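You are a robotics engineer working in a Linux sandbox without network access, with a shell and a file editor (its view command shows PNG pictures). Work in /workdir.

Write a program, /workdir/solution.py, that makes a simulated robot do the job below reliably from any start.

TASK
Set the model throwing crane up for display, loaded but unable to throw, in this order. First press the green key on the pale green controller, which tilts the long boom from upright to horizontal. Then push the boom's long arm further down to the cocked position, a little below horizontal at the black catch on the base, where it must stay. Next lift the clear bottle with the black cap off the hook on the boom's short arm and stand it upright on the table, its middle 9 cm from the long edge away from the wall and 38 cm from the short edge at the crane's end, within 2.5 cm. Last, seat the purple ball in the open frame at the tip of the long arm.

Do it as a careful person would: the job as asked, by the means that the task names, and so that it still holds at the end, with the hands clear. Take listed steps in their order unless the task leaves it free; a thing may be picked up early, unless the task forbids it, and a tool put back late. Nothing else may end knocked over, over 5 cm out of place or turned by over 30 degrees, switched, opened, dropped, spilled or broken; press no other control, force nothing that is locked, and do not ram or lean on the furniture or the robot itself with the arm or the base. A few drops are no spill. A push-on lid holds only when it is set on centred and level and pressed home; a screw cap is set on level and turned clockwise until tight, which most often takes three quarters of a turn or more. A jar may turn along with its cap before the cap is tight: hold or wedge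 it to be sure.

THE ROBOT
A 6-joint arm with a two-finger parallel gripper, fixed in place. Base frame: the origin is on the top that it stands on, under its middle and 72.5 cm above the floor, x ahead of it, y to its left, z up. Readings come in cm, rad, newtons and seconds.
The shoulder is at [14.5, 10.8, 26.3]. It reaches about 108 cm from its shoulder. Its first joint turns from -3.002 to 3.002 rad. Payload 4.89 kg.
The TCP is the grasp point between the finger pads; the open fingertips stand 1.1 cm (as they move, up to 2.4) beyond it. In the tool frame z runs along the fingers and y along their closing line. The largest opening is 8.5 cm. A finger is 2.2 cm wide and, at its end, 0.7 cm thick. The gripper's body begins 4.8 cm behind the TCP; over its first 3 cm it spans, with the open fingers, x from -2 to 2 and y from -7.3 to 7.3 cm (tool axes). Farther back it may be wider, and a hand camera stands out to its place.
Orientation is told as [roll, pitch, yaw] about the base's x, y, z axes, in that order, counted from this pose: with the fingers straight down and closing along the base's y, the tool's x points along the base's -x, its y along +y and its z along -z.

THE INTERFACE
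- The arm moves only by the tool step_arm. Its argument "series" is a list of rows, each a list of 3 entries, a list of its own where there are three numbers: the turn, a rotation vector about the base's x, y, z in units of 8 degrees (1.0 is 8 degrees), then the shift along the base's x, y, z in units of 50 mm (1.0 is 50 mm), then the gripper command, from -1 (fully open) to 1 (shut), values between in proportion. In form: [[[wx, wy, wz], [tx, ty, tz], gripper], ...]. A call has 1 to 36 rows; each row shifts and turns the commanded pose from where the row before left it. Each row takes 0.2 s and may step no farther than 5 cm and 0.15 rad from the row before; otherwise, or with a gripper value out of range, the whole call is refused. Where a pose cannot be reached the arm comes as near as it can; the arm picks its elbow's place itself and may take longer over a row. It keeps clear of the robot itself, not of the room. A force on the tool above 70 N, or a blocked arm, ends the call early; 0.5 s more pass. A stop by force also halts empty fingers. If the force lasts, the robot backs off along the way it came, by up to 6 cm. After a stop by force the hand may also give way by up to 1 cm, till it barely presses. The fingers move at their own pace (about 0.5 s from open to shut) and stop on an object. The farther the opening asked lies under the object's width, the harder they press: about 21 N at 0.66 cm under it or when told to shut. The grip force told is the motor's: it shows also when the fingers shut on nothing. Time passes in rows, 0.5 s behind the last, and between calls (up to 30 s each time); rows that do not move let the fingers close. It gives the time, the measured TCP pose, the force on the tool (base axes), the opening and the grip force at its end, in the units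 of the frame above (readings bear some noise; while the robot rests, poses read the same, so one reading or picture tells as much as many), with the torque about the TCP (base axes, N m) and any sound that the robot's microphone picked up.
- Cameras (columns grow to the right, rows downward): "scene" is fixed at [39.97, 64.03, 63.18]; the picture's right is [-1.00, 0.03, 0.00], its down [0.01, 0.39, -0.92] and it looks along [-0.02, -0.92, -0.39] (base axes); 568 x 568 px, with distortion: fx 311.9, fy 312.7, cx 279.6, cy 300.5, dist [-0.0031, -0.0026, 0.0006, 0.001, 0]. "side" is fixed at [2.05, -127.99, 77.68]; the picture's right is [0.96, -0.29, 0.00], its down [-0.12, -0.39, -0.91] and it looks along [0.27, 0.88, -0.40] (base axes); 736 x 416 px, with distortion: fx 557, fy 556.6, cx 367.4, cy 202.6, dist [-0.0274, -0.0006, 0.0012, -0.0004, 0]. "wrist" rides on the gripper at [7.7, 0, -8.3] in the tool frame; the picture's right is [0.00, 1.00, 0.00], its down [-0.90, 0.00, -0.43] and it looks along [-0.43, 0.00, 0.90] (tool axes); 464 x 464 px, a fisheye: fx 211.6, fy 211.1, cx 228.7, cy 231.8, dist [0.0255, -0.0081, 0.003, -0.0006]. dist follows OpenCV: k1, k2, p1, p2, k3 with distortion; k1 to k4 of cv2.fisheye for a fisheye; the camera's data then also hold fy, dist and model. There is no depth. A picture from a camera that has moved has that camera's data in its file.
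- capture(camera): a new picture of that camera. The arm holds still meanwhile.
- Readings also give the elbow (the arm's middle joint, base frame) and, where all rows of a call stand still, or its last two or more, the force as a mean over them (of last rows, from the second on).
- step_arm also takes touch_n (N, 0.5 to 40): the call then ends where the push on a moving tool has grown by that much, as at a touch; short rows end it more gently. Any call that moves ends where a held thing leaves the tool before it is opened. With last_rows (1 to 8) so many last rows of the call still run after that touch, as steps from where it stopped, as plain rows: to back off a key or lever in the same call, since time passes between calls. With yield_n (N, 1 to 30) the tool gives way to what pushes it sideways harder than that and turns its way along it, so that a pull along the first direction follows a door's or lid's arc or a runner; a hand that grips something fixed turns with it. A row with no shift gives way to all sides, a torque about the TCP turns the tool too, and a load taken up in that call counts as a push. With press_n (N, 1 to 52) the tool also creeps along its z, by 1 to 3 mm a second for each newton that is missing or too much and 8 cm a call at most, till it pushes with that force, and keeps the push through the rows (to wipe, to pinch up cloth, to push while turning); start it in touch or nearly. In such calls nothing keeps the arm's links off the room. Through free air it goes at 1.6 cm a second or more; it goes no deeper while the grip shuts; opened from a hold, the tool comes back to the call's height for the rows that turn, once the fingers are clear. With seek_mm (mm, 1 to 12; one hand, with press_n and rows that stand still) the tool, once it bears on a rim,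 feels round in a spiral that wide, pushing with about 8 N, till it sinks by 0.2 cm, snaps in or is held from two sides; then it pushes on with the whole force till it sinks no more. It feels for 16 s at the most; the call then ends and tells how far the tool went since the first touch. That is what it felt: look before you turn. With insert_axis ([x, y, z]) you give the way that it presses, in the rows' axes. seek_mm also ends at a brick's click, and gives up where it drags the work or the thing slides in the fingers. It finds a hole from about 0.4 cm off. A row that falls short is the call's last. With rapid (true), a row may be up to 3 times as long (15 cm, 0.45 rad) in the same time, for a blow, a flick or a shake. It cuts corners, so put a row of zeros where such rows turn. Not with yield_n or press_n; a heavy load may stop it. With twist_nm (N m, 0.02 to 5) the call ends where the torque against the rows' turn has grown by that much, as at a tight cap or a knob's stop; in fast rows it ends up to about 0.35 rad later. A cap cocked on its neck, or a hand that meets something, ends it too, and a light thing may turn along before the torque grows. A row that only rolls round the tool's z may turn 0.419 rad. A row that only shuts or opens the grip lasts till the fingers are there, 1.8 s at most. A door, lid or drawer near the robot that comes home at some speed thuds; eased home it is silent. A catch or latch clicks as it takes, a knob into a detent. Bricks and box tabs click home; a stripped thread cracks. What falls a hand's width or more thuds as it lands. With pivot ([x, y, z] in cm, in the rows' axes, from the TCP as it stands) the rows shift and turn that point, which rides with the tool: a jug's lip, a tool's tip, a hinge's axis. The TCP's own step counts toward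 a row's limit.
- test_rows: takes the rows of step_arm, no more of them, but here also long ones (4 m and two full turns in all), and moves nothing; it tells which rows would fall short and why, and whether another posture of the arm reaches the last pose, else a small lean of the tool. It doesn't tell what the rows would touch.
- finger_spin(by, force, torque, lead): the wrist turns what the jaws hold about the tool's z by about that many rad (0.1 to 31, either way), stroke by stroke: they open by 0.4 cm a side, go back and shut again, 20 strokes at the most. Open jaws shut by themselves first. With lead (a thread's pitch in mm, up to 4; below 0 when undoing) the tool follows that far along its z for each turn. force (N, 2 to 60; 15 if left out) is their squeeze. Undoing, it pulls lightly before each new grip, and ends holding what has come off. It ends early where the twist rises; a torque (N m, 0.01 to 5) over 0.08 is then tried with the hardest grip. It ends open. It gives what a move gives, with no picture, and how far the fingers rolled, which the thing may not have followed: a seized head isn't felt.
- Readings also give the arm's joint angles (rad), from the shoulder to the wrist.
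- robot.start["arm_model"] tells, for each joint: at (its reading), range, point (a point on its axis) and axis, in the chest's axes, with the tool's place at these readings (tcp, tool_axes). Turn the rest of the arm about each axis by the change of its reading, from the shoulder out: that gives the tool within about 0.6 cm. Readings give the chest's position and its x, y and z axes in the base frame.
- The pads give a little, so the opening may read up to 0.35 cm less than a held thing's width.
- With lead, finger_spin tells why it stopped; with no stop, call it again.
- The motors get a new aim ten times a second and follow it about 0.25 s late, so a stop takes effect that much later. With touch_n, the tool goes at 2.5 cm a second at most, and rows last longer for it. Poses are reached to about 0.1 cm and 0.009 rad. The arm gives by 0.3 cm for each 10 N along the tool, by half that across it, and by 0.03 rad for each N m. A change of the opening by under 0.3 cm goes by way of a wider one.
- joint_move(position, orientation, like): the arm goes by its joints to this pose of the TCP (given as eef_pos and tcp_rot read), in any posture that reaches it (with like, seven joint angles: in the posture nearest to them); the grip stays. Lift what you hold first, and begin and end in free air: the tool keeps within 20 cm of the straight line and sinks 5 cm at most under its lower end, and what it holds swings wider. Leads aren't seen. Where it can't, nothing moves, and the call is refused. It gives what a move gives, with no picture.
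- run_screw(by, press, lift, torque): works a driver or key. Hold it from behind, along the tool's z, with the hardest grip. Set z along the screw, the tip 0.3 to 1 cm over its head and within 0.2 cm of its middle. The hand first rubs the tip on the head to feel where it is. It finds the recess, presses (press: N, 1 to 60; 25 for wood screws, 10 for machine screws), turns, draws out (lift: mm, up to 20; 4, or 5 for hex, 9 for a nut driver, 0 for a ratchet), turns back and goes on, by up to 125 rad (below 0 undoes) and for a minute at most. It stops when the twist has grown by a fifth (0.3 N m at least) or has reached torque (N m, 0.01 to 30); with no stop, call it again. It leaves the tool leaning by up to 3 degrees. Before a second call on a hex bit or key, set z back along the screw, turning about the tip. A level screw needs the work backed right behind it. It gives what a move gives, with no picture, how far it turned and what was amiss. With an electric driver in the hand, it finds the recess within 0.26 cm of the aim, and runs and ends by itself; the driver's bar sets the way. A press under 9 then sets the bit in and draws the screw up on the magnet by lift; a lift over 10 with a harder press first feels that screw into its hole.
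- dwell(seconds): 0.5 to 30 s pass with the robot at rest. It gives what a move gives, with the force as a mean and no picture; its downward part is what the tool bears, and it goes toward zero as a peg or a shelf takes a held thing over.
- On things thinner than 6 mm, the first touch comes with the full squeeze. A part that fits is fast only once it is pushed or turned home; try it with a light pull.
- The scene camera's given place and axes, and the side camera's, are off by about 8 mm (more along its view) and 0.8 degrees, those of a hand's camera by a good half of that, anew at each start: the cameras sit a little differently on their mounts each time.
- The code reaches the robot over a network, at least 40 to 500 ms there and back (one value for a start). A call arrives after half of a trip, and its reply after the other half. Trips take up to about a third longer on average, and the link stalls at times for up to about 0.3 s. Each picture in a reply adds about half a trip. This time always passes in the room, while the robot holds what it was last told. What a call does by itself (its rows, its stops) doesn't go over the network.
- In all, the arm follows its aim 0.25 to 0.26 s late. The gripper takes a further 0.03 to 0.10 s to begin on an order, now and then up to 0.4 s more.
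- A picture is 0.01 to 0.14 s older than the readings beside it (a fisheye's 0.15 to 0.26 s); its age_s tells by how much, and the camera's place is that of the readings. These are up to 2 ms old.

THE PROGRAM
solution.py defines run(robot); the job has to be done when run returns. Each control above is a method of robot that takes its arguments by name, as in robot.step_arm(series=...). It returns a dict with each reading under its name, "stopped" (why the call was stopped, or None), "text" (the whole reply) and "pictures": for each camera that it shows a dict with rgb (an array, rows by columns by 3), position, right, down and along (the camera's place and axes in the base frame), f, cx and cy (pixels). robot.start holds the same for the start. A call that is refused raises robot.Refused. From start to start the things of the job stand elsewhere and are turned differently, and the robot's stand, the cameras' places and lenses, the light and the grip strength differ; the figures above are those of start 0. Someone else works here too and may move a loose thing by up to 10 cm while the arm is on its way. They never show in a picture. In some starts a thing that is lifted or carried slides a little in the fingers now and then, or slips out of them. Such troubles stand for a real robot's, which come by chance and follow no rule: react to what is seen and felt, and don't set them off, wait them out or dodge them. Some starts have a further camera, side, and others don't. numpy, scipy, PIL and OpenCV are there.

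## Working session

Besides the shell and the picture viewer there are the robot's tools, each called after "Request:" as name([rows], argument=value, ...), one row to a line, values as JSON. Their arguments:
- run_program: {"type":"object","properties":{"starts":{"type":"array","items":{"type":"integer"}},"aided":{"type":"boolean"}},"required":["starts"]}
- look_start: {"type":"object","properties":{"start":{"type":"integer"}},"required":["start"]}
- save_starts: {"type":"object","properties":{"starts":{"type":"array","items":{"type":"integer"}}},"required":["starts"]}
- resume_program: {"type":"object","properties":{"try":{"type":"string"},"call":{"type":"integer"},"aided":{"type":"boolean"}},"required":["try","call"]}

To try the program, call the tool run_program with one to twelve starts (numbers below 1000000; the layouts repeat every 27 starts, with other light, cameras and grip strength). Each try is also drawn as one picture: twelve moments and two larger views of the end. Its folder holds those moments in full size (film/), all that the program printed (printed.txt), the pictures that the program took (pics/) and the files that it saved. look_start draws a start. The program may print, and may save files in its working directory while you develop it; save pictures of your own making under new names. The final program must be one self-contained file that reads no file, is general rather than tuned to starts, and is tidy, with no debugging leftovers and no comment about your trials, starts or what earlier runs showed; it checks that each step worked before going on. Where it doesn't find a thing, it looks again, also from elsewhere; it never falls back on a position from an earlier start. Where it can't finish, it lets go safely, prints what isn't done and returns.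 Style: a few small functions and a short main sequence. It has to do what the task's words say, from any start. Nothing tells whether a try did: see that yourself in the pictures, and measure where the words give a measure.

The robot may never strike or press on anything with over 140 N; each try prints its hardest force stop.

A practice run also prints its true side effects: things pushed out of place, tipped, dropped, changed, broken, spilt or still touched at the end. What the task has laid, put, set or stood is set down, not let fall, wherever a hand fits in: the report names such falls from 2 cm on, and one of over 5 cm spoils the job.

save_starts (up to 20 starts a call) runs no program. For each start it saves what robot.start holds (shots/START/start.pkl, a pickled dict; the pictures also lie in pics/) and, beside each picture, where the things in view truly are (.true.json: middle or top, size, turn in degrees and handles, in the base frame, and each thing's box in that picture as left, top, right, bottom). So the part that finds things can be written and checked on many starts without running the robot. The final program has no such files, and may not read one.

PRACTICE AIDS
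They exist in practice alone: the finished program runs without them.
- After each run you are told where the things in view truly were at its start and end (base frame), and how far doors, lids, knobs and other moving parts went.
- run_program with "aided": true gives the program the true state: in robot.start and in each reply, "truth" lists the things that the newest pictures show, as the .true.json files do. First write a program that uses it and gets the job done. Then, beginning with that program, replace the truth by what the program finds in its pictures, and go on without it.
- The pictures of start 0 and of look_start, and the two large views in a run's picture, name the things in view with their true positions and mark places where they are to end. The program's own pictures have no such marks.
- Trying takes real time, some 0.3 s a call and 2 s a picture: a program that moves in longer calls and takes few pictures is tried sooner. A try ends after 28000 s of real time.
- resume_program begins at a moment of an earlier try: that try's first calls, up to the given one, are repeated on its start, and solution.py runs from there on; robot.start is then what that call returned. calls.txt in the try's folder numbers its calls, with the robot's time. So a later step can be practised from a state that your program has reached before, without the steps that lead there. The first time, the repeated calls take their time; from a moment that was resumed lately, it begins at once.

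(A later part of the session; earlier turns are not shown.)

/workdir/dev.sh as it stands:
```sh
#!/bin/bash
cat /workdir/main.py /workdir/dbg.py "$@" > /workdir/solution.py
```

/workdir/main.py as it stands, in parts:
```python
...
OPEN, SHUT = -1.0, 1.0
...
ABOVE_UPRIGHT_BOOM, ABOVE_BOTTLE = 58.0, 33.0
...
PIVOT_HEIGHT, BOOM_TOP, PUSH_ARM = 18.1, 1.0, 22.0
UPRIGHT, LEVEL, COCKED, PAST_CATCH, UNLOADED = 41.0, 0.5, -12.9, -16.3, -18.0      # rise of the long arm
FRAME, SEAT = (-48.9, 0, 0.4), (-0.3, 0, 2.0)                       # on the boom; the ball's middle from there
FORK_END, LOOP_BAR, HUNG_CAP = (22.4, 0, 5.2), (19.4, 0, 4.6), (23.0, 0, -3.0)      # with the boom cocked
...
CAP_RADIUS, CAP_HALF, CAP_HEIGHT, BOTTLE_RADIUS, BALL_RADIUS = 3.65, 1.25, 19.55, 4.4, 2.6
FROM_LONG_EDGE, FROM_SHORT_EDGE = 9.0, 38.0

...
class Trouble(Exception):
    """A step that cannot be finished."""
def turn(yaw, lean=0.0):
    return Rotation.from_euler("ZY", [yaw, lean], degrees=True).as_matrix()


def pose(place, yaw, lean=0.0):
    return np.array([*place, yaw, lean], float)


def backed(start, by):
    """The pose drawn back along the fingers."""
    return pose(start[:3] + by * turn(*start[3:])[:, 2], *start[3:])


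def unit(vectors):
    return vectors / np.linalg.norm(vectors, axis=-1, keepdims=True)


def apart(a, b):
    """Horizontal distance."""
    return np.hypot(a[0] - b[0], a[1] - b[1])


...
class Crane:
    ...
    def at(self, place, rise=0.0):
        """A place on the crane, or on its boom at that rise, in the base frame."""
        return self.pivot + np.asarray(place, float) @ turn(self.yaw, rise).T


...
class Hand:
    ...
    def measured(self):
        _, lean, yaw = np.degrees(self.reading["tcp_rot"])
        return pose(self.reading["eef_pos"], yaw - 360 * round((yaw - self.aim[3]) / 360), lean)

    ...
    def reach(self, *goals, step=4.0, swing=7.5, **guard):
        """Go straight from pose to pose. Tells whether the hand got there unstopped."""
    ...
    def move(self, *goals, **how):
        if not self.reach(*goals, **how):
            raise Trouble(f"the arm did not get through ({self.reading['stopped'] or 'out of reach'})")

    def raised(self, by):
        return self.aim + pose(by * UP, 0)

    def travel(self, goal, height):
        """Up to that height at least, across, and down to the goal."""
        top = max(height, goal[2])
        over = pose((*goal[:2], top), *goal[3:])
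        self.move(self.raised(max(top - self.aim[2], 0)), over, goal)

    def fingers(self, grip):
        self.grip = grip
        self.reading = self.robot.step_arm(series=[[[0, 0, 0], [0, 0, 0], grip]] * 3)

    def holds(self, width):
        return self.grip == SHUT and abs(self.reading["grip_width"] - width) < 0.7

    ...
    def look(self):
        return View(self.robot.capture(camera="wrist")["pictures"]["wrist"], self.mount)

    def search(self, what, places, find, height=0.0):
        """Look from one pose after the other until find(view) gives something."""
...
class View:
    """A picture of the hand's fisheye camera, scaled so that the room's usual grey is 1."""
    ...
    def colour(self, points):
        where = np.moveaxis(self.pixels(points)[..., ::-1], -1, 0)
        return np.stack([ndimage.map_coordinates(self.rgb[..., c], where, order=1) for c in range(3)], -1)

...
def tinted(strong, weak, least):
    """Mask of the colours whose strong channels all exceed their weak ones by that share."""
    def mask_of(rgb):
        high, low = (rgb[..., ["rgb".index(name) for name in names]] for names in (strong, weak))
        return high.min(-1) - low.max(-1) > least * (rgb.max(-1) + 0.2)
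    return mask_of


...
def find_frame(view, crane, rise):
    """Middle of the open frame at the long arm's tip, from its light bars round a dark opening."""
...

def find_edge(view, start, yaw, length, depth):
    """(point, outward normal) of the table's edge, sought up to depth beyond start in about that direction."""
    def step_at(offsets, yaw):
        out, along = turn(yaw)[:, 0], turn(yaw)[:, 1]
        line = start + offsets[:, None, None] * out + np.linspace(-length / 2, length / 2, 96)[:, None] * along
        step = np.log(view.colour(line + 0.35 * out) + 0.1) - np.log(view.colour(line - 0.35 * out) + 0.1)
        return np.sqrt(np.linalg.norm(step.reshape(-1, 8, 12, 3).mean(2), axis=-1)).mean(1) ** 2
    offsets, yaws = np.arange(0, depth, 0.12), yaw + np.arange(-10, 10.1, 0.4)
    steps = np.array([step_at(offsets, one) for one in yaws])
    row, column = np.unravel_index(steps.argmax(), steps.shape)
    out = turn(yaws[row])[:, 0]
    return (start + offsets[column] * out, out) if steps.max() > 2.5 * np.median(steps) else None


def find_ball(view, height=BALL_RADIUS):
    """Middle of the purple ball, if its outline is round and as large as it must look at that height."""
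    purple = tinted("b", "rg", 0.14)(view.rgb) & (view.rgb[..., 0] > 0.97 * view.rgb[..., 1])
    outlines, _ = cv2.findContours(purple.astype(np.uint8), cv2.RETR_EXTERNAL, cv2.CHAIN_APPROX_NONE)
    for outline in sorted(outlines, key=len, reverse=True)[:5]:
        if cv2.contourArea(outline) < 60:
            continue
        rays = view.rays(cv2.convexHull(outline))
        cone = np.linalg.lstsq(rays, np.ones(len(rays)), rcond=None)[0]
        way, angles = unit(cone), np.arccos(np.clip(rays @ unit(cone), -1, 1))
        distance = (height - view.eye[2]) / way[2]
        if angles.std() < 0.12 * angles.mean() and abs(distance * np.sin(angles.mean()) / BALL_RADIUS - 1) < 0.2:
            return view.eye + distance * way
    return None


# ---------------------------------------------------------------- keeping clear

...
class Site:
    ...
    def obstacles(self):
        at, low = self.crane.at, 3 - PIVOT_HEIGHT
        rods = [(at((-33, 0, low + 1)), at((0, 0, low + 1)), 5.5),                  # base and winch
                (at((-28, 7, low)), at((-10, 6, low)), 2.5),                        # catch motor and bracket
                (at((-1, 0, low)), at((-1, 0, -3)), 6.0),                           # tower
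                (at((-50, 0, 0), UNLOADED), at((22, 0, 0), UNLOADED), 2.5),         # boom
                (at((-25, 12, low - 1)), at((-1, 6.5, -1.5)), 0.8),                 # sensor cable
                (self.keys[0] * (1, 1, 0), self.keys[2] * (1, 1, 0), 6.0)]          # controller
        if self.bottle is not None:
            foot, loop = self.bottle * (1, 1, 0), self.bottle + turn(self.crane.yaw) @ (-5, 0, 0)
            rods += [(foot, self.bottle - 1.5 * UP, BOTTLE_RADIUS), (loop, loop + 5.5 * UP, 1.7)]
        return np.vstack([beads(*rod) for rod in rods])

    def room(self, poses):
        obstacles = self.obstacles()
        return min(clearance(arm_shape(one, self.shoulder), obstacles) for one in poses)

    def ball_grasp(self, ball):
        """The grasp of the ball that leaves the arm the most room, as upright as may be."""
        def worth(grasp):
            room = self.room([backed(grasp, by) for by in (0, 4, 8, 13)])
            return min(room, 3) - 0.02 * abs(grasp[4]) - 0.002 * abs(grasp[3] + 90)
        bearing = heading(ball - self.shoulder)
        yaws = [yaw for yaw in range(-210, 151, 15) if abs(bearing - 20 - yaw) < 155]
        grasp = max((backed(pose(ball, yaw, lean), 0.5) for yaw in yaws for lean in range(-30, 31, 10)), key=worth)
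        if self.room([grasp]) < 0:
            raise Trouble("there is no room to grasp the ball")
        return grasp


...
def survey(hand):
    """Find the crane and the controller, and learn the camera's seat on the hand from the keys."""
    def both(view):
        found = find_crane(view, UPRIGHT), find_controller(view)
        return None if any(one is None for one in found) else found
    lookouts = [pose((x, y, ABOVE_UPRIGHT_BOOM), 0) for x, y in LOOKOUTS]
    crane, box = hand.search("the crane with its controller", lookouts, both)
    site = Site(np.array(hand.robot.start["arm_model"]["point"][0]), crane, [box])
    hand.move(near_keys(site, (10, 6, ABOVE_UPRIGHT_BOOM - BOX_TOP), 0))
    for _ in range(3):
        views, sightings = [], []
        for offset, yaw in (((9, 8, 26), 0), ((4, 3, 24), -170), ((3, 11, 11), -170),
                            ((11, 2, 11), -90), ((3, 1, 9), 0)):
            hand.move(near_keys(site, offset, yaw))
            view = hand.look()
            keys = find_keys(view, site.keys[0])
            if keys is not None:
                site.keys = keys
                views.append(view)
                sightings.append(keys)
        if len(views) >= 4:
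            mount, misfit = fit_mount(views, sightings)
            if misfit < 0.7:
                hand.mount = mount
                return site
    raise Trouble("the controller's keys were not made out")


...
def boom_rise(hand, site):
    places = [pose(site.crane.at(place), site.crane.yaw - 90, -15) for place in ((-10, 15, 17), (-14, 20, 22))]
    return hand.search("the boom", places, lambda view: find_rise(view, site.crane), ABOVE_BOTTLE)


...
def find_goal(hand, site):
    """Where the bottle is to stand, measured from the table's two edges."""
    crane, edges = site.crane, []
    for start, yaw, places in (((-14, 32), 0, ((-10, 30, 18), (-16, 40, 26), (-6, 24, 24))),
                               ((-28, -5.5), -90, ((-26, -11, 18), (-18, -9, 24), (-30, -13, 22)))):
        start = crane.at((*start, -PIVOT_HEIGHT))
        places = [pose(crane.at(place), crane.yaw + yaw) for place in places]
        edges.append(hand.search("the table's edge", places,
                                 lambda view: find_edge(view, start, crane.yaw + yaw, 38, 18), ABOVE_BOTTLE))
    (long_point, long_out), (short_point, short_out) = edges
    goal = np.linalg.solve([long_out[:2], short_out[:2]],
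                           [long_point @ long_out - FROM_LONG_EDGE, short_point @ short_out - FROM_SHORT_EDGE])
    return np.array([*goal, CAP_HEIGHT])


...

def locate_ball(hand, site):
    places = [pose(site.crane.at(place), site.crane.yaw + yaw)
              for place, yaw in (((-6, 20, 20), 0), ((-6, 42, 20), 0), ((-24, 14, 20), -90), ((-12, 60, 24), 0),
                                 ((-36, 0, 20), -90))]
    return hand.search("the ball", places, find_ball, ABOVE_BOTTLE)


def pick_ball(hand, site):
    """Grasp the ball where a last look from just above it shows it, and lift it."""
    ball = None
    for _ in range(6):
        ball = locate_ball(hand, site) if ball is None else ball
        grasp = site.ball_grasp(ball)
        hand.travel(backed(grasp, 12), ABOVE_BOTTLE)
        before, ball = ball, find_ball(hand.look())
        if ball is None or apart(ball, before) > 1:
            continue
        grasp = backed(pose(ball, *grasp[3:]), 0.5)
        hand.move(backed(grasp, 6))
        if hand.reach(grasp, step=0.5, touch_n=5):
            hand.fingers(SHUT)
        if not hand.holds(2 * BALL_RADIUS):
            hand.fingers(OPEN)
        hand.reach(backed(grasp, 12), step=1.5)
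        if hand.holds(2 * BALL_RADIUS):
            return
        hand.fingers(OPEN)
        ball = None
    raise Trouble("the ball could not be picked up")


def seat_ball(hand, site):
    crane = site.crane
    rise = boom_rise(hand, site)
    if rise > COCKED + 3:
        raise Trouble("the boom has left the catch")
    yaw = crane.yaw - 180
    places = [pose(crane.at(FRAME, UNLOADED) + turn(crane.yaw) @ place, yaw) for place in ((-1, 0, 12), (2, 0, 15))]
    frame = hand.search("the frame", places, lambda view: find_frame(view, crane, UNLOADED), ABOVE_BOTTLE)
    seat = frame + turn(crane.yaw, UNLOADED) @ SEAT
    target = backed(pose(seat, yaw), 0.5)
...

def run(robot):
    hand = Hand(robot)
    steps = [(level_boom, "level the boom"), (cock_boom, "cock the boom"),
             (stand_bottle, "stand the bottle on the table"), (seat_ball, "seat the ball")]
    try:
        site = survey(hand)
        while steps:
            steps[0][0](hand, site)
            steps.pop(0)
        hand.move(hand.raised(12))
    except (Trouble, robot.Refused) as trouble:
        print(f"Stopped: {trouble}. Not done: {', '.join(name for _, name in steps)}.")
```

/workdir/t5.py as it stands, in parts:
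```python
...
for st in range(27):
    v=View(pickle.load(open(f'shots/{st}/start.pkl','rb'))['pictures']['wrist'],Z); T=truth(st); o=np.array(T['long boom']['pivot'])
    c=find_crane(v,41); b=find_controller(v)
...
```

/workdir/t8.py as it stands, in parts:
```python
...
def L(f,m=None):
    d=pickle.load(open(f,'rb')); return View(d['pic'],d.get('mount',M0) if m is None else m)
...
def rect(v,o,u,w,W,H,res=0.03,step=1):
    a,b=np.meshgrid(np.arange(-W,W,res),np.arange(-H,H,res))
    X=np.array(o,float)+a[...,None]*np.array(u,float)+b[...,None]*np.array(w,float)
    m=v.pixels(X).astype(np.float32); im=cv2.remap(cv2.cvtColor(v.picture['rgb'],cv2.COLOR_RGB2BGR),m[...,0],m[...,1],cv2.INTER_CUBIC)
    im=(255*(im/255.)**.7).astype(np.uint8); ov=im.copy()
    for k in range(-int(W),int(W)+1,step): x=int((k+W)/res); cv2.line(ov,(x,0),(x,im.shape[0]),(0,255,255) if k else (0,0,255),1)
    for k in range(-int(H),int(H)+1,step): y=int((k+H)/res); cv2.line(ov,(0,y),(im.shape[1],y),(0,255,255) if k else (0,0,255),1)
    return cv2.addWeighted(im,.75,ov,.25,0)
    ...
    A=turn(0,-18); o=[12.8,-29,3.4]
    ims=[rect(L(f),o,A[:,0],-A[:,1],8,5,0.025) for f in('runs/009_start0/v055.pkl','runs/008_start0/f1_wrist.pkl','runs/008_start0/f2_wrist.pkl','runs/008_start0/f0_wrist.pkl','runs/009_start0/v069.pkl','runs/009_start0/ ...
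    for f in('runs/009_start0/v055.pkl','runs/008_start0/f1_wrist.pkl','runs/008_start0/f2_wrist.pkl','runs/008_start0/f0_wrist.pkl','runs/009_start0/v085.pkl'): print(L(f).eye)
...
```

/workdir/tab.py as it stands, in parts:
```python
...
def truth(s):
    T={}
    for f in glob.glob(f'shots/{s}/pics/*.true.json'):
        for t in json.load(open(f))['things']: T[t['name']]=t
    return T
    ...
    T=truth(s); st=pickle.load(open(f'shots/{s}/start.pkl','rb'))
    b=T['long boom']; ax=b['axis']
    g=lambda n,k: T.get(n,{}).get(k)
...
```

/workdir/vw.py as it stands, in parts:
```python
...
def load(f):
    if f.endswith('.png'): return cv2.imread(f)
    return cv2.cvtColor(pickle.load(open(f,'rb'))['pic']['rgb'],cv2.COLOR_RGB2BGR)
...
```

View /workdir/v/a.png

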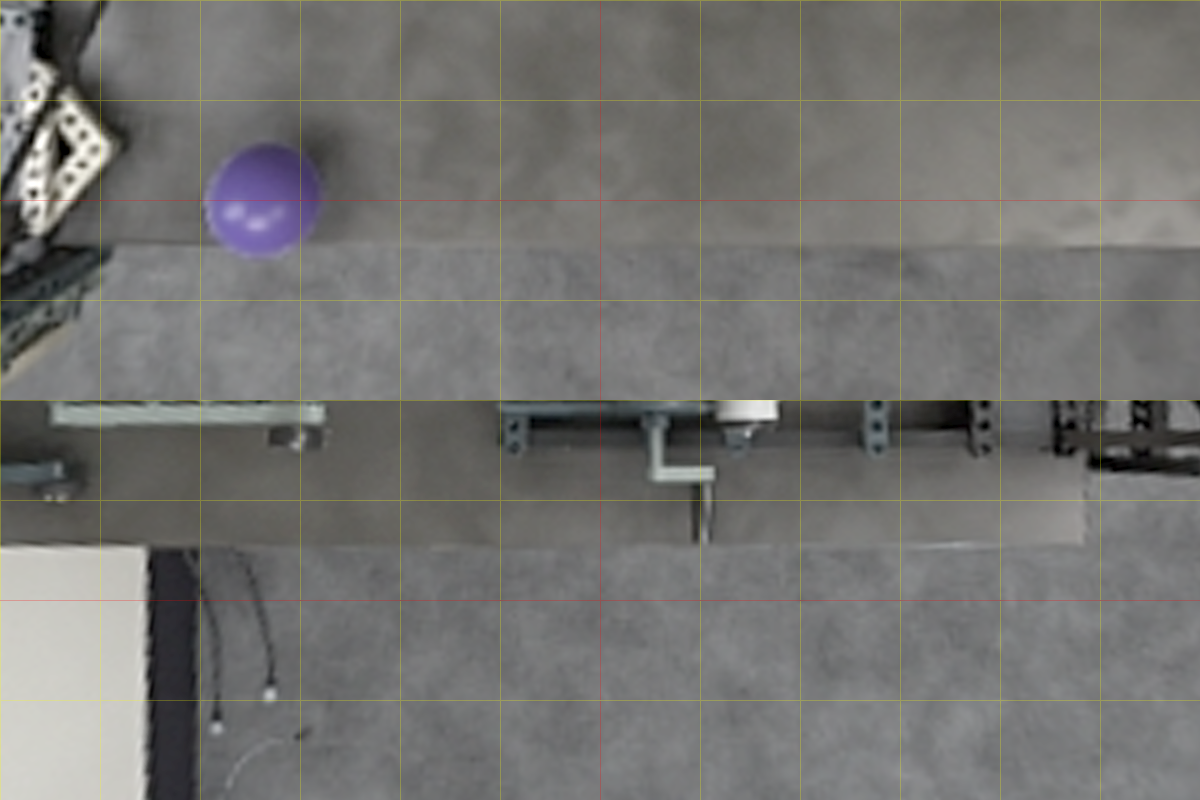

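```bash
cd /workdir && python - <<'EOF'
s=open('main.py').read()
a=s.index('def find_edge('); b=s.index('def find_ball(')
s=s[:a]+'''def find_edge(view, start, yaw):
    """(point, outward normal) of the table's edge beyond start, where the hue changes along a straight line."""
    def step_at(offsets, yaw):
        out, along = turn(yaw)[:, :2].T
        lines = start + offsets[:, None, None] * out + np.linspace(-20, 20, 120)[:, None] * along
        red, _, blue = np.moveaxis(np.log(view.colour(lines) + 0.1), -1, 0)
        step = ndimage.correlate1d(blue - red, np.r_[-np.ones(6), 0, np.ones(6)] / 6, axis=0)
        return np.abs(np.clip(step, -0.12, 0.12).mean(1))
    offsets, yaws = np.arange(0, 18, 0.12), yaw + np.arange(-8, 8.1, 0.25)
    steps = np.array([step_at(offsets, one) for one in yaws])
    row, column = np.unravel_index(steps.argmax(), steps.shape)
    out = turn(yaws[row])[:, 0]
    return (start + offsets[column] * out, out) if steps.max() > 0.035 else None


'''+s[b:]
s=s.replace("find_edge(view, start, crane.yaw + yaw, 38, 18)","find_edge(view, start, crane.yaw + yaw)")
open('main.py','w').write(s)
EOF
cat > t9.py <<'EOF'
from t8 import *
from tab import truth
import main,inspect
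exec(inspect.getsource(find_edge).replace('return (start + offsets[column] * out, out) if','return (start + offsets[column] * out, round(yaws[row],2),round(steps.max(),3),round(steps[:,np.abs(offsets-offsets[column])>3].max(),3)) if'))
np.set_printoptions(precision=2,suppress=True,linewidth=200)
v1=L('runs/009_start0/v035.pkl'); v2=L('runs/009_start0/v037.pkl')
cr=Crane(np.array([59.4,-28.9,18.1]),0)
print(find_edge(v1,cr.at((-14,32,-18.1)),0),find_edge(v2,cr.at((-28,-4,-18.1)),-90),find_edge(L('runs/008_start0/f0_wrist.pkl'),cr.at((-28,-4,-18.1)),-90))
for st in range(27):
    v=View(pickle.load(open(f'shots/{st}/start.pkl','rb'))['pictures']['wrist'],np.zeros(6)); T=truth(st); cr=Crane(np.array(T['long boom']['pivot']),0)
    print(st,v.eye,cr.pivot[0]-3.15,find_edge(v,cr.at((-14,32,-18.1)),0),find_edge(v,cr.at((-28,-4,-18.1)),-90) if v.eye[1]<-25 else '')
EOF
python t9.py | sed 's/np.float64//g; s/np.float32//g; s/array//g'
```

```text
None (([ 31.44, -37.22,   0.  ]), (-89.5), (0.055), (0.019)) (([ 31.42, -37.34,   0.  ]), (-89.75), (0.036), (0.021))
0 [ 44.85 -19.64  56.4 ] 56.25 None 
1 [42.05 -2.91 60.02] 56.25 (([56.2 ,  3.01,  0.  ]), (-0.5), (0.039), (0.017)) 
2 [51.02 -0.87 52.84] 56.25 (([55.84,  3.1 ,  0.  ]), (0.0), (0.048), (0.02)) 
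3 [47.85 -7.91 57.44] 56.25 (([56.44,  2.96,  0.  ]), (-0.75), (0.041), (0.02)) 
4 [ 37.73 -21.87  57.75] 56.25 (([56.32,  3.05,  0.  ]), (0.25), (0.039), (0.013)) 
5 [39.36 -9.83 53.95] 56.35 None 
6 [ 23.63 -35.68  62.51] 56.35 None (([ 31.52, -38.52,   0.  ]), (-89.75), (0.04), (0.021))
7 [ 36.14 -35.06  55.59] 56.35 None (([ 31.54, -37.08,   0.  ]), (-89.5), (0.051), (0.016))
8 [39.71 14.93 53.91] 56.25 None 
9 [ 19.52 -49.02  54.25] 56.35 None None
10 [ 36.41 -17.67  63.08] 56.35 None 
11 [45.15 -9.99 55.22] 61.25000000000001 None 
12 [ 41.62 -26.7   56.38] 61.25000000000001 None None
13 [47.64 -8.92 57.24] 56.25 (([55.72,  3.05,  0.  ]), (-0.25), (0.051), (0.018)) 
14 [ 29.86 -29.15  62.79] 56.35 None None
15 [ 33.77 -23.17  60.89] 61.35 None 
16 [52.63 13.24 53.85] 56.25 (([56.56,  3.15,  0.  ]), (0.25), (0.042), (0.021)) 
17 [ 13.65 -51.95  55.55] 56.35 None None
18 [45.41 -5.79 63.3 ] 61.25000000000001 (([60.84,  3.1 ,  0.  ]), (0.0), (0.042), (0.018)) 
19 [45.42 -0.62 53.59] 56.25 (([55.24,  3.1 ,  0.  ]), (0.0), (0.047), (0.019)) 
20 [ 37.62 -18.56  58.57] 56.25 (([55.96,  2.77,  0.  ]), (-1.25), (0.036), (0.017)) 
21 [48.95  0.97 58.87] 61.25000000000001 (([61.2 ,  3.01,  0.  ]), (-0.5), (0.039), (0.022)) 
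22 [ 34.73 -17.47  63.17] 61.25000000000001 None 
23 [35.61 -3.02 63.39] 56.35 None 
24 [ 45.29 -18.12  54.1 ] 56.25 (([56.32,  3.05,  0.  ]), (-0.25), (0.048), (0.02)) 
25 [ 18.28 -46.97  54.38] 56.35 None None
26 [47.69 -6.7  54.93] 56.25 (([56.56,  3.15,  0.  ]), (0.25), (0.043), (0.02)) 
```

```bash
cd /workdir && cat > t9.py <<'EOF'
from t8 import *
from tab import truth
np.set_printoptions(precision=2,suppress=True,linewidth=200)
cr=Crane(np.array([59.4,-28.9,18.1]),0)
cases=[('L35',L('runs/009_start0/v035.pkl'),cr.at((-14,32,-18.1)),0,10.85),('S37',L('runs/009_start0/v037.pkl'),cr.at((-28,-4,-18.1)),-90,4.5),('Sf0',L('runs/008_start0/f0_wrist.pkl'),cr.at((-28,-4,-18.1)),-90,4.5)]
for st in range(27):
    v=View(pickle.load(open(f'shots/{st}/start.pkl','rb'))['pictures']['wrist'],np.zeros(6)); T=truth(st); c=Crane(np.array(T['long boom']['pivot']),0)
    if v.eye[1]>-24: cases.append(('L%d'%st,v,c.at((-14,32,-18.1)),0,10.85))
    if st in(6,7): cases.append(('S%d'%st,v,c.at((-28,-4,-18.1)),-90,4.5))
offsets=np.arange(0,18,0.12)
for name,v,start,yaw,true in cases:
    yaws=yaw+np.arange(-8,8.1,0.4); C=[]
    for y in yaws:
        out,along=turn(y)[:,:2].T
        C.append(np.log(v.colour(start+offsets[:,None,None]*out+np.linspace(-20,20,120)[:,None]*along)+0.1))
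    C=np.array(C); F=np.stack([C.mean(-1),C[...,2]-C[...,0]],-1); res=[]
    for n,w,seg,how in((4,2,10,'q'),(4,3,10,'q'),(4,3,6,'q'),(4,3,6,'m'),(4,3,10,'g'),(4,3,10,'c'),(6,3,6,'c')):
        S=ndimage.correlate1d(F,np.r_[-np.ones(n),0,np.ones(n)]/n,axis=1)*[1,w]
        N=np.linalg.norm(S.reshape(*S.shape[:2],seg,-1,2).mean(3),axis=-1)
        sc={'q':lambda:np.percentile(N,25,axis=-1),'m':lambda:N.min(-1),'g':lambda:np.exp(np.log(N+.005).mean(-1)),'c':lambda:np.minimum(N,.15).mean(-1)}[how]()
        near=np.abs(offsets-true)<1.5; far=np.abs(offsets-true)>3.5
        res.append('%.3f/%.3f=%.1f'%(sc[np.abs(yaws-yaw)<2][:,near].max(),sc[:,far].max(),sc[np.abs(yaws-yaw)<2][:,near].max()/sc[:,far].max()))
    print(name,*res,sep='  ')
EOF
python t9.py
```

```text
L35  0.093/0.031=3.0  0.132/0.032=4.2  0.138/0.033=4.2  0.128/0.018=7.1  0.181/0.052=3.5  0.140/0.054=2.6  0.149/0.060=2.5
S37  0.121/0.045=2.7  0.154/0.049=3.1  0.160/0.049=3.3  0.129/0.024=5.3  0.183/0.098=1.9  0.142/0.090=1.6  0.148/0.094=1.6
Sf0  0.108/0.270=0.4  0.121/0.274=0.4  0.115/0.317=0.4  0.105/0.170=0.6  0.162/0.395=0.4  0.135/0.147=0.9  0.138/0.150=0.9
L0  0.121/0.026=4.7  0.160/0.028=5.8  0.154/0.025=6.0  0.132/0.019=6.9  0.194/0.048=4.0  0.147/0.050=2.9  0.150/0.064=2.3
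L1  0.071/0.028=2.6  0.100/0.028=3.5  0.110/0.028=3.9  0.097/0.015=6.5  0.123/0.047=2.6  0.115/0.052=2.2  0.138/0.066=2.1
L2  0.087/0.025=3.4  0.122/0.028=4.4  0.121/0.029=4.1  0.109/0.022=4.9  0.152/0.048=3.2  0.134/0.052=2.6  0.146/0.068=2.2
L3  0.109/0.028=3.8  0.130/0.031=4.2  0.143/0.027=5.3  0.101/0.018=5.4  0.157/0.048=3.3  0.141/0.055=2.6  0.146/0.071=2.0
L4  0.070/0.023=3.1  0.093/0.023=4.0  0.094/0.020=4.6  0.085/0.019=4.5  0.131/0.038=3.5  0.119/0.043=2.8  0.133/0.043=3.1
L5  0.075/0.024=3.1  0.100/0.025=4.1  0.100/0.030=3.3  0.094/0.020=4.8  0.123/0.051=2.4  0.119/0.059=2.0  0.132/0.070=1.9
S6  0.065/0.046=1.4  0.088/0.050=1.8  0.116/0.077=1.5  0.077/0.024=3.2  0.120/0.124=1.0  0.117/0.103=1.1  0.134/0.115=1.2
S7  0.130/0.040=3.3  0.158/0.046=3.4  0.155/0.054=2.9  0.151/0.023=6.5  0.171/0.103=1.7  0.144/0.095=1.5  0.150/0.094=1.6
L8  0.071/0.027=2.7  0.095/0.028=3.4  0.091/0.029=3.1  0.078/0.025=3.1  0.109/0.062=1.8  0.105/0.063=1.7  0.122/0.073=1.7
L10  0.070/0.025=2.8  0.095/0.028=3.4  0.097/0.027=3.6  0.083/0.024=3.5  0.128/0.051=2.5  0.117/0.053=2.2  0.134/0.061=2.2
L11  0.077/0.033=2.4  0.095/0.033=2.8  0.097/0.033=3.0  0.086/0.029=2.9  0.123/0.054=2.3  0.119/0.055=2.2  0.132/0.077=1.7
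L13  0.100/0.023=4.3  0.132/0.026=5.0  0.123/0.026=4.7  0.119/0.020=5.9  0.162/0.050=3.2  0.137/0.053=2.6  0.149/0.059=2.5
L15  0.062/0.018=3.3  0.080/0.020=4.0  0.078/0.018=4.3  0.066/0.018=3.7  0.103/0.044=2.4  0.099/0.048=2.1  0.117/0.068=1.7
L16  0.090/0.026=3.4  0.116/0.029=4.0  0.128/0.032=4.0  0.110/0.022=5.1  0.137/0.062=2.2  0.126/0.061=2.1  0.143/0.070=2.0
L18  0.087/0.028=3.1  0.118/0.034=3.5  0.106/0.034=3.1  0.097/0.022=4.5  0.134/0.054=2.5  0.125/0.059=2.1  0.141/0.056=2.5
L19  0.087/0.028=3.1  0.117/0.033=3.6  0.120/0.026=4.7  0.101/0.019=5.2  0.152/0.054=2.8  0.131/0.063=2.1  0.144/0.056=2.6
L20  0.074/0.024=3.1  0.105/0.025=4.3  0.105/0.024=4.4  0.097/0.020=4.8  0.157/0.044=3.6  0.126/0.054=2.4  0.137/0.050=2.7
L21  0.068/0.028=2.4  0.091/0.034=2.6  0.094/0.026=3.6  0.088/0.021=4.2  0.120/0.058=2.1  0.113/0.059=1.9  0.132/0.070=1.9
L22  0.063/0.021=3.1  0.078/0.026=3.0  0.086/0.022=3.9  0.076/0.020=3.7  0.100/0.051=2.0  0.098/0.056=1.7  0.122/0.076=1.6
L23  0.084/0.026=3.2  0.098/0.028=3.5  0.101/0.030=3.3  0.087/0.019=4.4  0.129/0.057=2.3  0.120/0.058=2.1  0.128/0.073=1.8
L24  0.109/0.027=4.0  0.141/0.031=4.5  0.132/0.029=4.6  0.129/0.025=5.3  0.161/0.045=3.5  0.142/0.054=2.6  0.150/0.069=2.2
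L26  0.104/0.025=4.2  0.137/0.026=5.4  0.138/0.026=5.2  0.132/0.018=7.4  0.172/0.044=3.9  0.143/0.052=2.8  0.150/0.068=2.2
```

```bash
cd /workdir && cat > t10.py <<'EOF'
from t8 import *
import re,glob
np.set_printoptions(precision=2,suppress=True,linewidth=200)
def find_ball2(view, height=None):
    purple = ndimage.binary_fill_holes(tinted("b", "rg", 0.14)(view.rgb) & (view.rgb[..., 0] > 0.97 * view.rgb[..., 1]))
    purple = ndimage.binary_opening(purple, iterations=2)
    outlines, _ = cv2.findContours(purple.astype(np.uint8), cv2.RETR_EXTERNAL, cv2.CHAIN_APPROX_NONE)
    outline=max(outlines,key=len)
    rays = view.rays(outline); keep=np.ones(len(rays),bool)
    for _ in range(4):
        cone = np.linalg.lstsq(rays[keep], np.ones(keep.sum()), rcond=None)[0]
        off=np.abs(rays@cone-1); keep=off<=np.percentile(off,70)
    way=unit(cone); ang=np.arccos(1/np.linalg.norm(cone))
    return view.eye+way*BALL_RADIUS/np.sin(ang+0.5/view.picture['f']),np.degrees(ang),purple
ims=[]
for run in('010_start0','011_start0'):
    txt=open(f'runs/{run}/printed.txt').read()
    for n,t in re.findall(r'(\d+) capture\n(?:   TRUE boom.*\n)?   TRUE [^\[]*(\[.*?\])',txt):
        v=L(f'runs/{run}/v{int(n):03d}.pkl'); b,a,m=find_ball2(v); print(run,n,b-eval(t),round(a,1))
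        im=cv2.cvtColor(v.picture['rgb'],cv2.COLOR_RGB2BGR); im[m&~ndimage.binary_erosion(m)]=(0,255,255); ims.append(cv2.resize(im[210:380,140:320],None,fx=2,fy=2))
cv2.imwrite('v/a.png',np.vstack([np.hstack(ims[i:i+4]) for i in(0,4,8)]))
EOF
python t10.py
```

```text
010_start0 1 [ 0.07 -0.04  0.04] 13.3
010_start0 3 [ 0.12 -0.08  0.12] 14.7
010_start0 5 [ 0.16 -0.03  0.02] 14.6
010_start0 7 [ 0.1  -0.08  0.05] 14.7
010_start0 9 [0.41 0.68 0.35] 8.6
010_start0 11 [ 0.27 -0.04  0.2 ] 8.5
011_start0 1 [ 0.08 -0.04  0.05] 13.3
011_start0 3 [ 0.08 -0.03  0.05] 13.3
011_start0 5 [ 0.06 -0.08 -0.02] 13.2
011_start0 7 [ 0.07 -0.    0.08] 13.4
011_start0 9 [ 0.05  0.02 -0.01] 13.3
011_start0 11 [0.07 0.03 0.09] 13.4
011_start0 13 [ 0.1  -0.07  0.05] 13.3
011_start0 15 [0.06 0.   0.  ] 13.4
```

View /workdir/v/a.png

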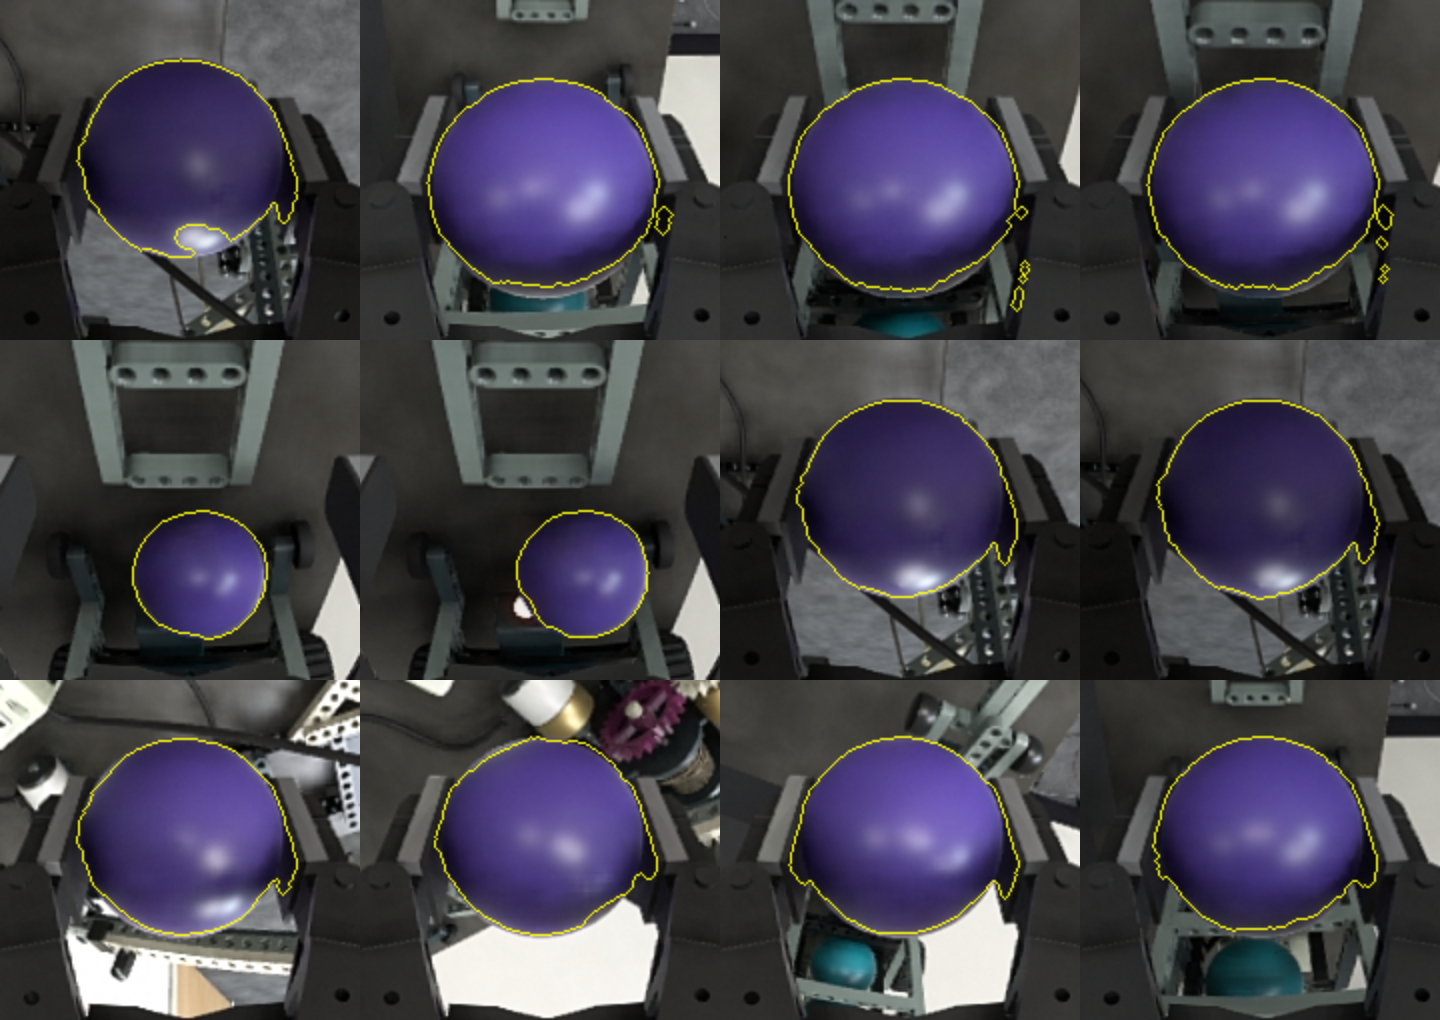

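```bash
cd /workdir && python - <<'EOF'
s=open('main.py').read()
a=s.index('def find_edge('); b=s.index('# ---------------------------------------------------------------- keeping clear')
s=s[:a]+'''def find_edge(view, start, yaw):
    """(point, outward normal) of the table's edge beyond start: a step in light or hue all along a line."""
    def step_at(offsets, yaw):
        out, along = turn(yaw)[:, :2].T
        lines = start + offsets[:, None, None] * out + np.linspace(-20, 20, 120)[:, None] * along
        light_and_hue = np.log(view.colour(lines) + 0.1) @ [[1 / 3, -3], [1 / 3, 0], [1 / 3, 3]]
        step = ndimage.correlate1d(light_and_hue, np.sign(np.arange(-4, 5)) / 4, axis=0)
        return np.linalg.norm(step.reshape(len(offsets), 6, -1, 2).mean(2), axis=-1).min(1)
    offsets, yaws = np.arange(0, 18, 0.12), yaw + np.arange(-8, 8.1, 0.25)
    steps = np.array([step_at(offsets, one) for one in yaws])
    row, column = np.unravel_index(steps.argmax(), steps.shape)
    out = turn(yaws[row])[:, 0]
    return (start + offsets[column] * out, out) if steps.max() > 0.045 else None


def find_ball(view, height=None):
    """Middle of the purple ball, placed by its size in the picture, or at that height if its size fits there."""
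    purple = tinted("b", "rg", 0.14)(view.rgb) & (view.rgb[..., 0] > 0.97 * view.rgb[..., 1])
    purple = ndimage.binary_opening(ndimage.binary_fill_holes(purple), iterations=2)
    outlines, _ = cv2.findContours(purple.astype(np.uint8), cv2.RETR_EXTERNAL, cv2.CHAIN_APPROX_NONE)
    for outline in sorted((one for one in outlines if len(one) > 24), key=len, reverse=True):
        rays = kept = view.rays(outline)
        for _ in range(4):
            cone = np.linalg.lstsq(kept, np.ones(len(kept)), rcond=None)[0]
            misses = np.abs(rays @ cone - 1)
            kept = rays[misses <= np.percentile(misses, 70)]
        way, angles = unit(cone), np.arccos(np.clip(kept @ unit(cone), -1, 1))
        by_size = BALL_RADIUS / np.sin(angles.mean() + 0.5 / view.picture["f"])
        distance = by_size if height is None else (height - view.eye[2]) / way[2]
        if angles.std() < 0.08 * angles.mean() and abs(distance / by_size - 1) < 0.2:
            return view.eye + distance * way
    return None


'''+s[b:]
s=s.replace('''                (at((-25, 12, low - 1)), at((-1, 6.5, -1.5)), 0.8),                 # sensor cable
''','''                (at((-25, 12, low - 1)), at((-1, 6.5, -1.5)), 0.8),                 # sensor cable
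                (at((-63, 0, low)), at((-63, 0, -2)), 7.5),                         # ball cart
''')
s=s.replace("grasp = max((backed(pose(ball, yaw, lean), 0.5) for","grasp = max((backed(pose(ball, yaw, lean), BALL_OUT) for")
s=s.replace("FROM_LONG_EDGE, FROM_SHORT_EDGE = 9.0, 38.0","BALL_OUT, LEAST_BALL_OUT = 0.85, 0.4    # the ball's middle beyond the TCP, so that the fingertips clear the frame\nFROM_LONG_EDGE, FROM_SHORT_EDGE = 9.0, 38.0")
s=s.replace("((3, 11, 11), -170),","((-3, 9, 11), -170),")
s=s.replace("((4, 3, 24), -170), ((3, 11, 11), -170),","((4, 3, 24), -170), ((-3, 9, 11), -170),")
a=s.index('def locate_ball('); b=s.index('def run(robot):')
s=s[:a]+'''def locate_ball(hand, site):
    places = [pose(site.crane.at(place), site.crane.yaw + yaw)
              for place, yaw in (((-6, 20, 20), 0), ((-6, 42, 20), 0), ((-24, 14, 20), -90), ((-12, 60, 24), 0),
                                 ((-36, 0, 20), -90))]
    return hand.search("the ball", places, lambda view: find_ball(view, BALL_RADIUS), ABOVE_BOTTLE)


def pick_ball(hand, site):
    """Grasp the ball where a last look from just above it shows it, and lift it."""
    ball = None
    for _ in range(6):
        ball = locate_ball(hand, site) if ball is None else ball
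        grasp = site.ball_grasp(ball)
        hand.travel(backed(grasp, 12), ABOVE_BOTTLE)
        before, ball = ball, find_ball(hand.look(), BALL_RADIUS)
        if ball is None or apart(ball, before) > 1:
            continue
        grasp = backed(pose(ball, *grasp[3:]), BALL_OUT)
        hand.move(backed(grasp, 6))
        if hand.reach(grasp, step=0.5, touch_n=5):
            hand.fingers(SHUT)
        if not hand.holds(2 * BALL_RADIUS):
            hand.fingers(OPEN)
        hand.reach(backed(grasp, 12), step=1.5)
        if hand.holds(2 * BALL_RADIUS):
            return
        hand.fingers(OPEN)
        ball = None
    raise Trouble("the ball could not be picked up")


def carry_ball(hand, site, goal):
    """Bring the held ball to that pose of the hand, low where there is room. Tells whether it is still held."""
    for height in (16, ABOVE_BOTTLE):
        start, end = (pose((*one[:2], height), *one[3:]) for one in (hand.aim, goal))
        if site.room(np.linspace(start, end, 20)) > 2:
            break
    return hand.reach(start, end, goal, step=2.5) and hand.holds(2 * BALL_RADIUS)


def lower_ball(hand, seat):
    """Ease the held ball onto its seat, by where it is seen in the fingers. Tells whether it rests there."""
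    for _ in range(3):
        ball = find_ball(hand.look())
        if ball is None or hand.measured()[2] - ball[2] < LEAST_BALL_OUT:
            return False
        target = hand.measured() + pose(seat - ball, 0)
        hand.reach(backed(target, 0.7), step=0.5, touch_n=3)
        hand.reach(backed(target, -0.6), step=0.1, touch_n=2.5)
        ball = find_ball(hand.look())
        if ball is not None and np.linalg.norm(ball - seat) < 0.4:
            return True
        hand.reach(hand.raised(2.5), step=0.5)
    return False


def put_ball_aside(hand, site):
    """Lay the held ball on the free part of the table."""
    place = pose(site.crane.at((-22, 44, BALL_RADIUS - PIVOT_HEIGHT)), site.crane.yaw - 90)
    if carry_ball(hand, site, backed(place, 5)):
        hand.reach(backed(place, -1.5), step=0.2, touch_n=2.5)


def find_seat(hand, site):
    """The pose of the hand with its TCP at the middle of the seated ball."""
    crane = site.crane
    if boom_rise(hand, site) > COCKED + 3:
        raise Trouble("the boom has left the catch")
    yaw = crane.yaw - 180
    places = [pose(crane.at(FRAME, UNLOADED) + turn(crane.yaw) @ place, yaw) for place in ((-1, 0, 12), (2, 0, 15))]
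    frame = hand.search("the frame", places, lambda view: find_frame(view, crane, UNLOADED), ABOVE_BOTTLE)
    return pose(frame + turn(crane.yaw, UNLOADED) @ SEAT, yaw)


def seat_ball(hand, site):
    seat = find_seat(hand, site)
    for _ in range(6):
        pick_ball(hand, site)
        seated = carry_ball(hand, site, backed(seat, 4)) and lower_ball(hand, seat[:3])
        if not seated and hand.holds(2 * BALL_RADIUS):
            put_ball_aside(hand, site)
        hand.fingers(OPEN)
        hand.move(hand.raised(9), step=1.5)
        ball = find_ball(hand.look(), seat[2]) if seated else None
        if ball is not None and apart(ball, seat) < 0.8:
            return
    raise Trouble("the ball did not stay in the frame")


'''+s[b:]
s=s.replace("((-28, -5.5), -90,","((-28, -4), -90,")
s=s.replace("FRAME, SEAT = (-48.9, 0, 0.4), (-0.3, 0, 2.0) ","FRAME, SEAT = (-48.9, 0, 0.4), (-0.2, 0, 2.0) ")
open('main.py','w').write(s)
EOF
grep -n "(-3, 9, 11)" main.py; cat > t5.py <<'EOF'
from main import *
from tab import truth
import pickle
Z=np.zeros(6); np.set_printoptions(precision=2,suppress=True)
for st in range(27):
    v=View(pickle.load(open(f'shots/{st}/start.pkl','rb'))['pictures']['wrist'],Z); T=truth(st)
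    b=find_ball(v,2.6); print(st,None if b is None else b-T['plastic ball']['centre'],end='; ')
EOF
python t5.py; ./dev.sh
```

```text
434:        for offset, yaw in (((9, 8, 26), 0), ((4, 3, 24), -170), ((-3, 9, 11), -170),
0 [-0.38 -0.3   0.  ]; 1 [-0.04  0.64  0.  ]; 2 [-0.28  0.    0.  ]; 3 [ 0.05 -0.51  0.  ]; 4 [0.13 0.63 0.  ]; 5 [-0.49 -0.83  0.  ]; 6 [ 0.13 -1.12  0.  ]; 7 [ 0.13 -0.25  0.  ]; 8 [ 0.12 -1.01  0.  ]; 9 [-0.5  -1.19  0.  ]; 10 [-0.21  0.44  0.  ]; 11 [ 0.28 -0.48  0.  ]; 12 [0.46 0.8  0.  ]; 13 [-0.41 -1.19  0.  ]; 14 [-0.66  0.51  0.  ]; 15 [ 0.3  -0.03  0.  ]; 16 [ 0.27 -0.02  0.  ]; 17 [-0.1  -0.24 -0.  ]; 18 [-0.09  0.28  0.  ]; 19 [-1.03  0.01  0.  ]; 20 [-0.35  0.02  0.  ]; 21 [-0.43 -0.51  0.  ]; 22 [-0.26  0.19  0.  ]; 23 [0.16 0.11 0.  ]; 24 [ 0.3  -0.73  0.  ]; 25 [0.99 0.34 0.  ]; 26 [ 0.29 -0.03  0.  ]; 
```

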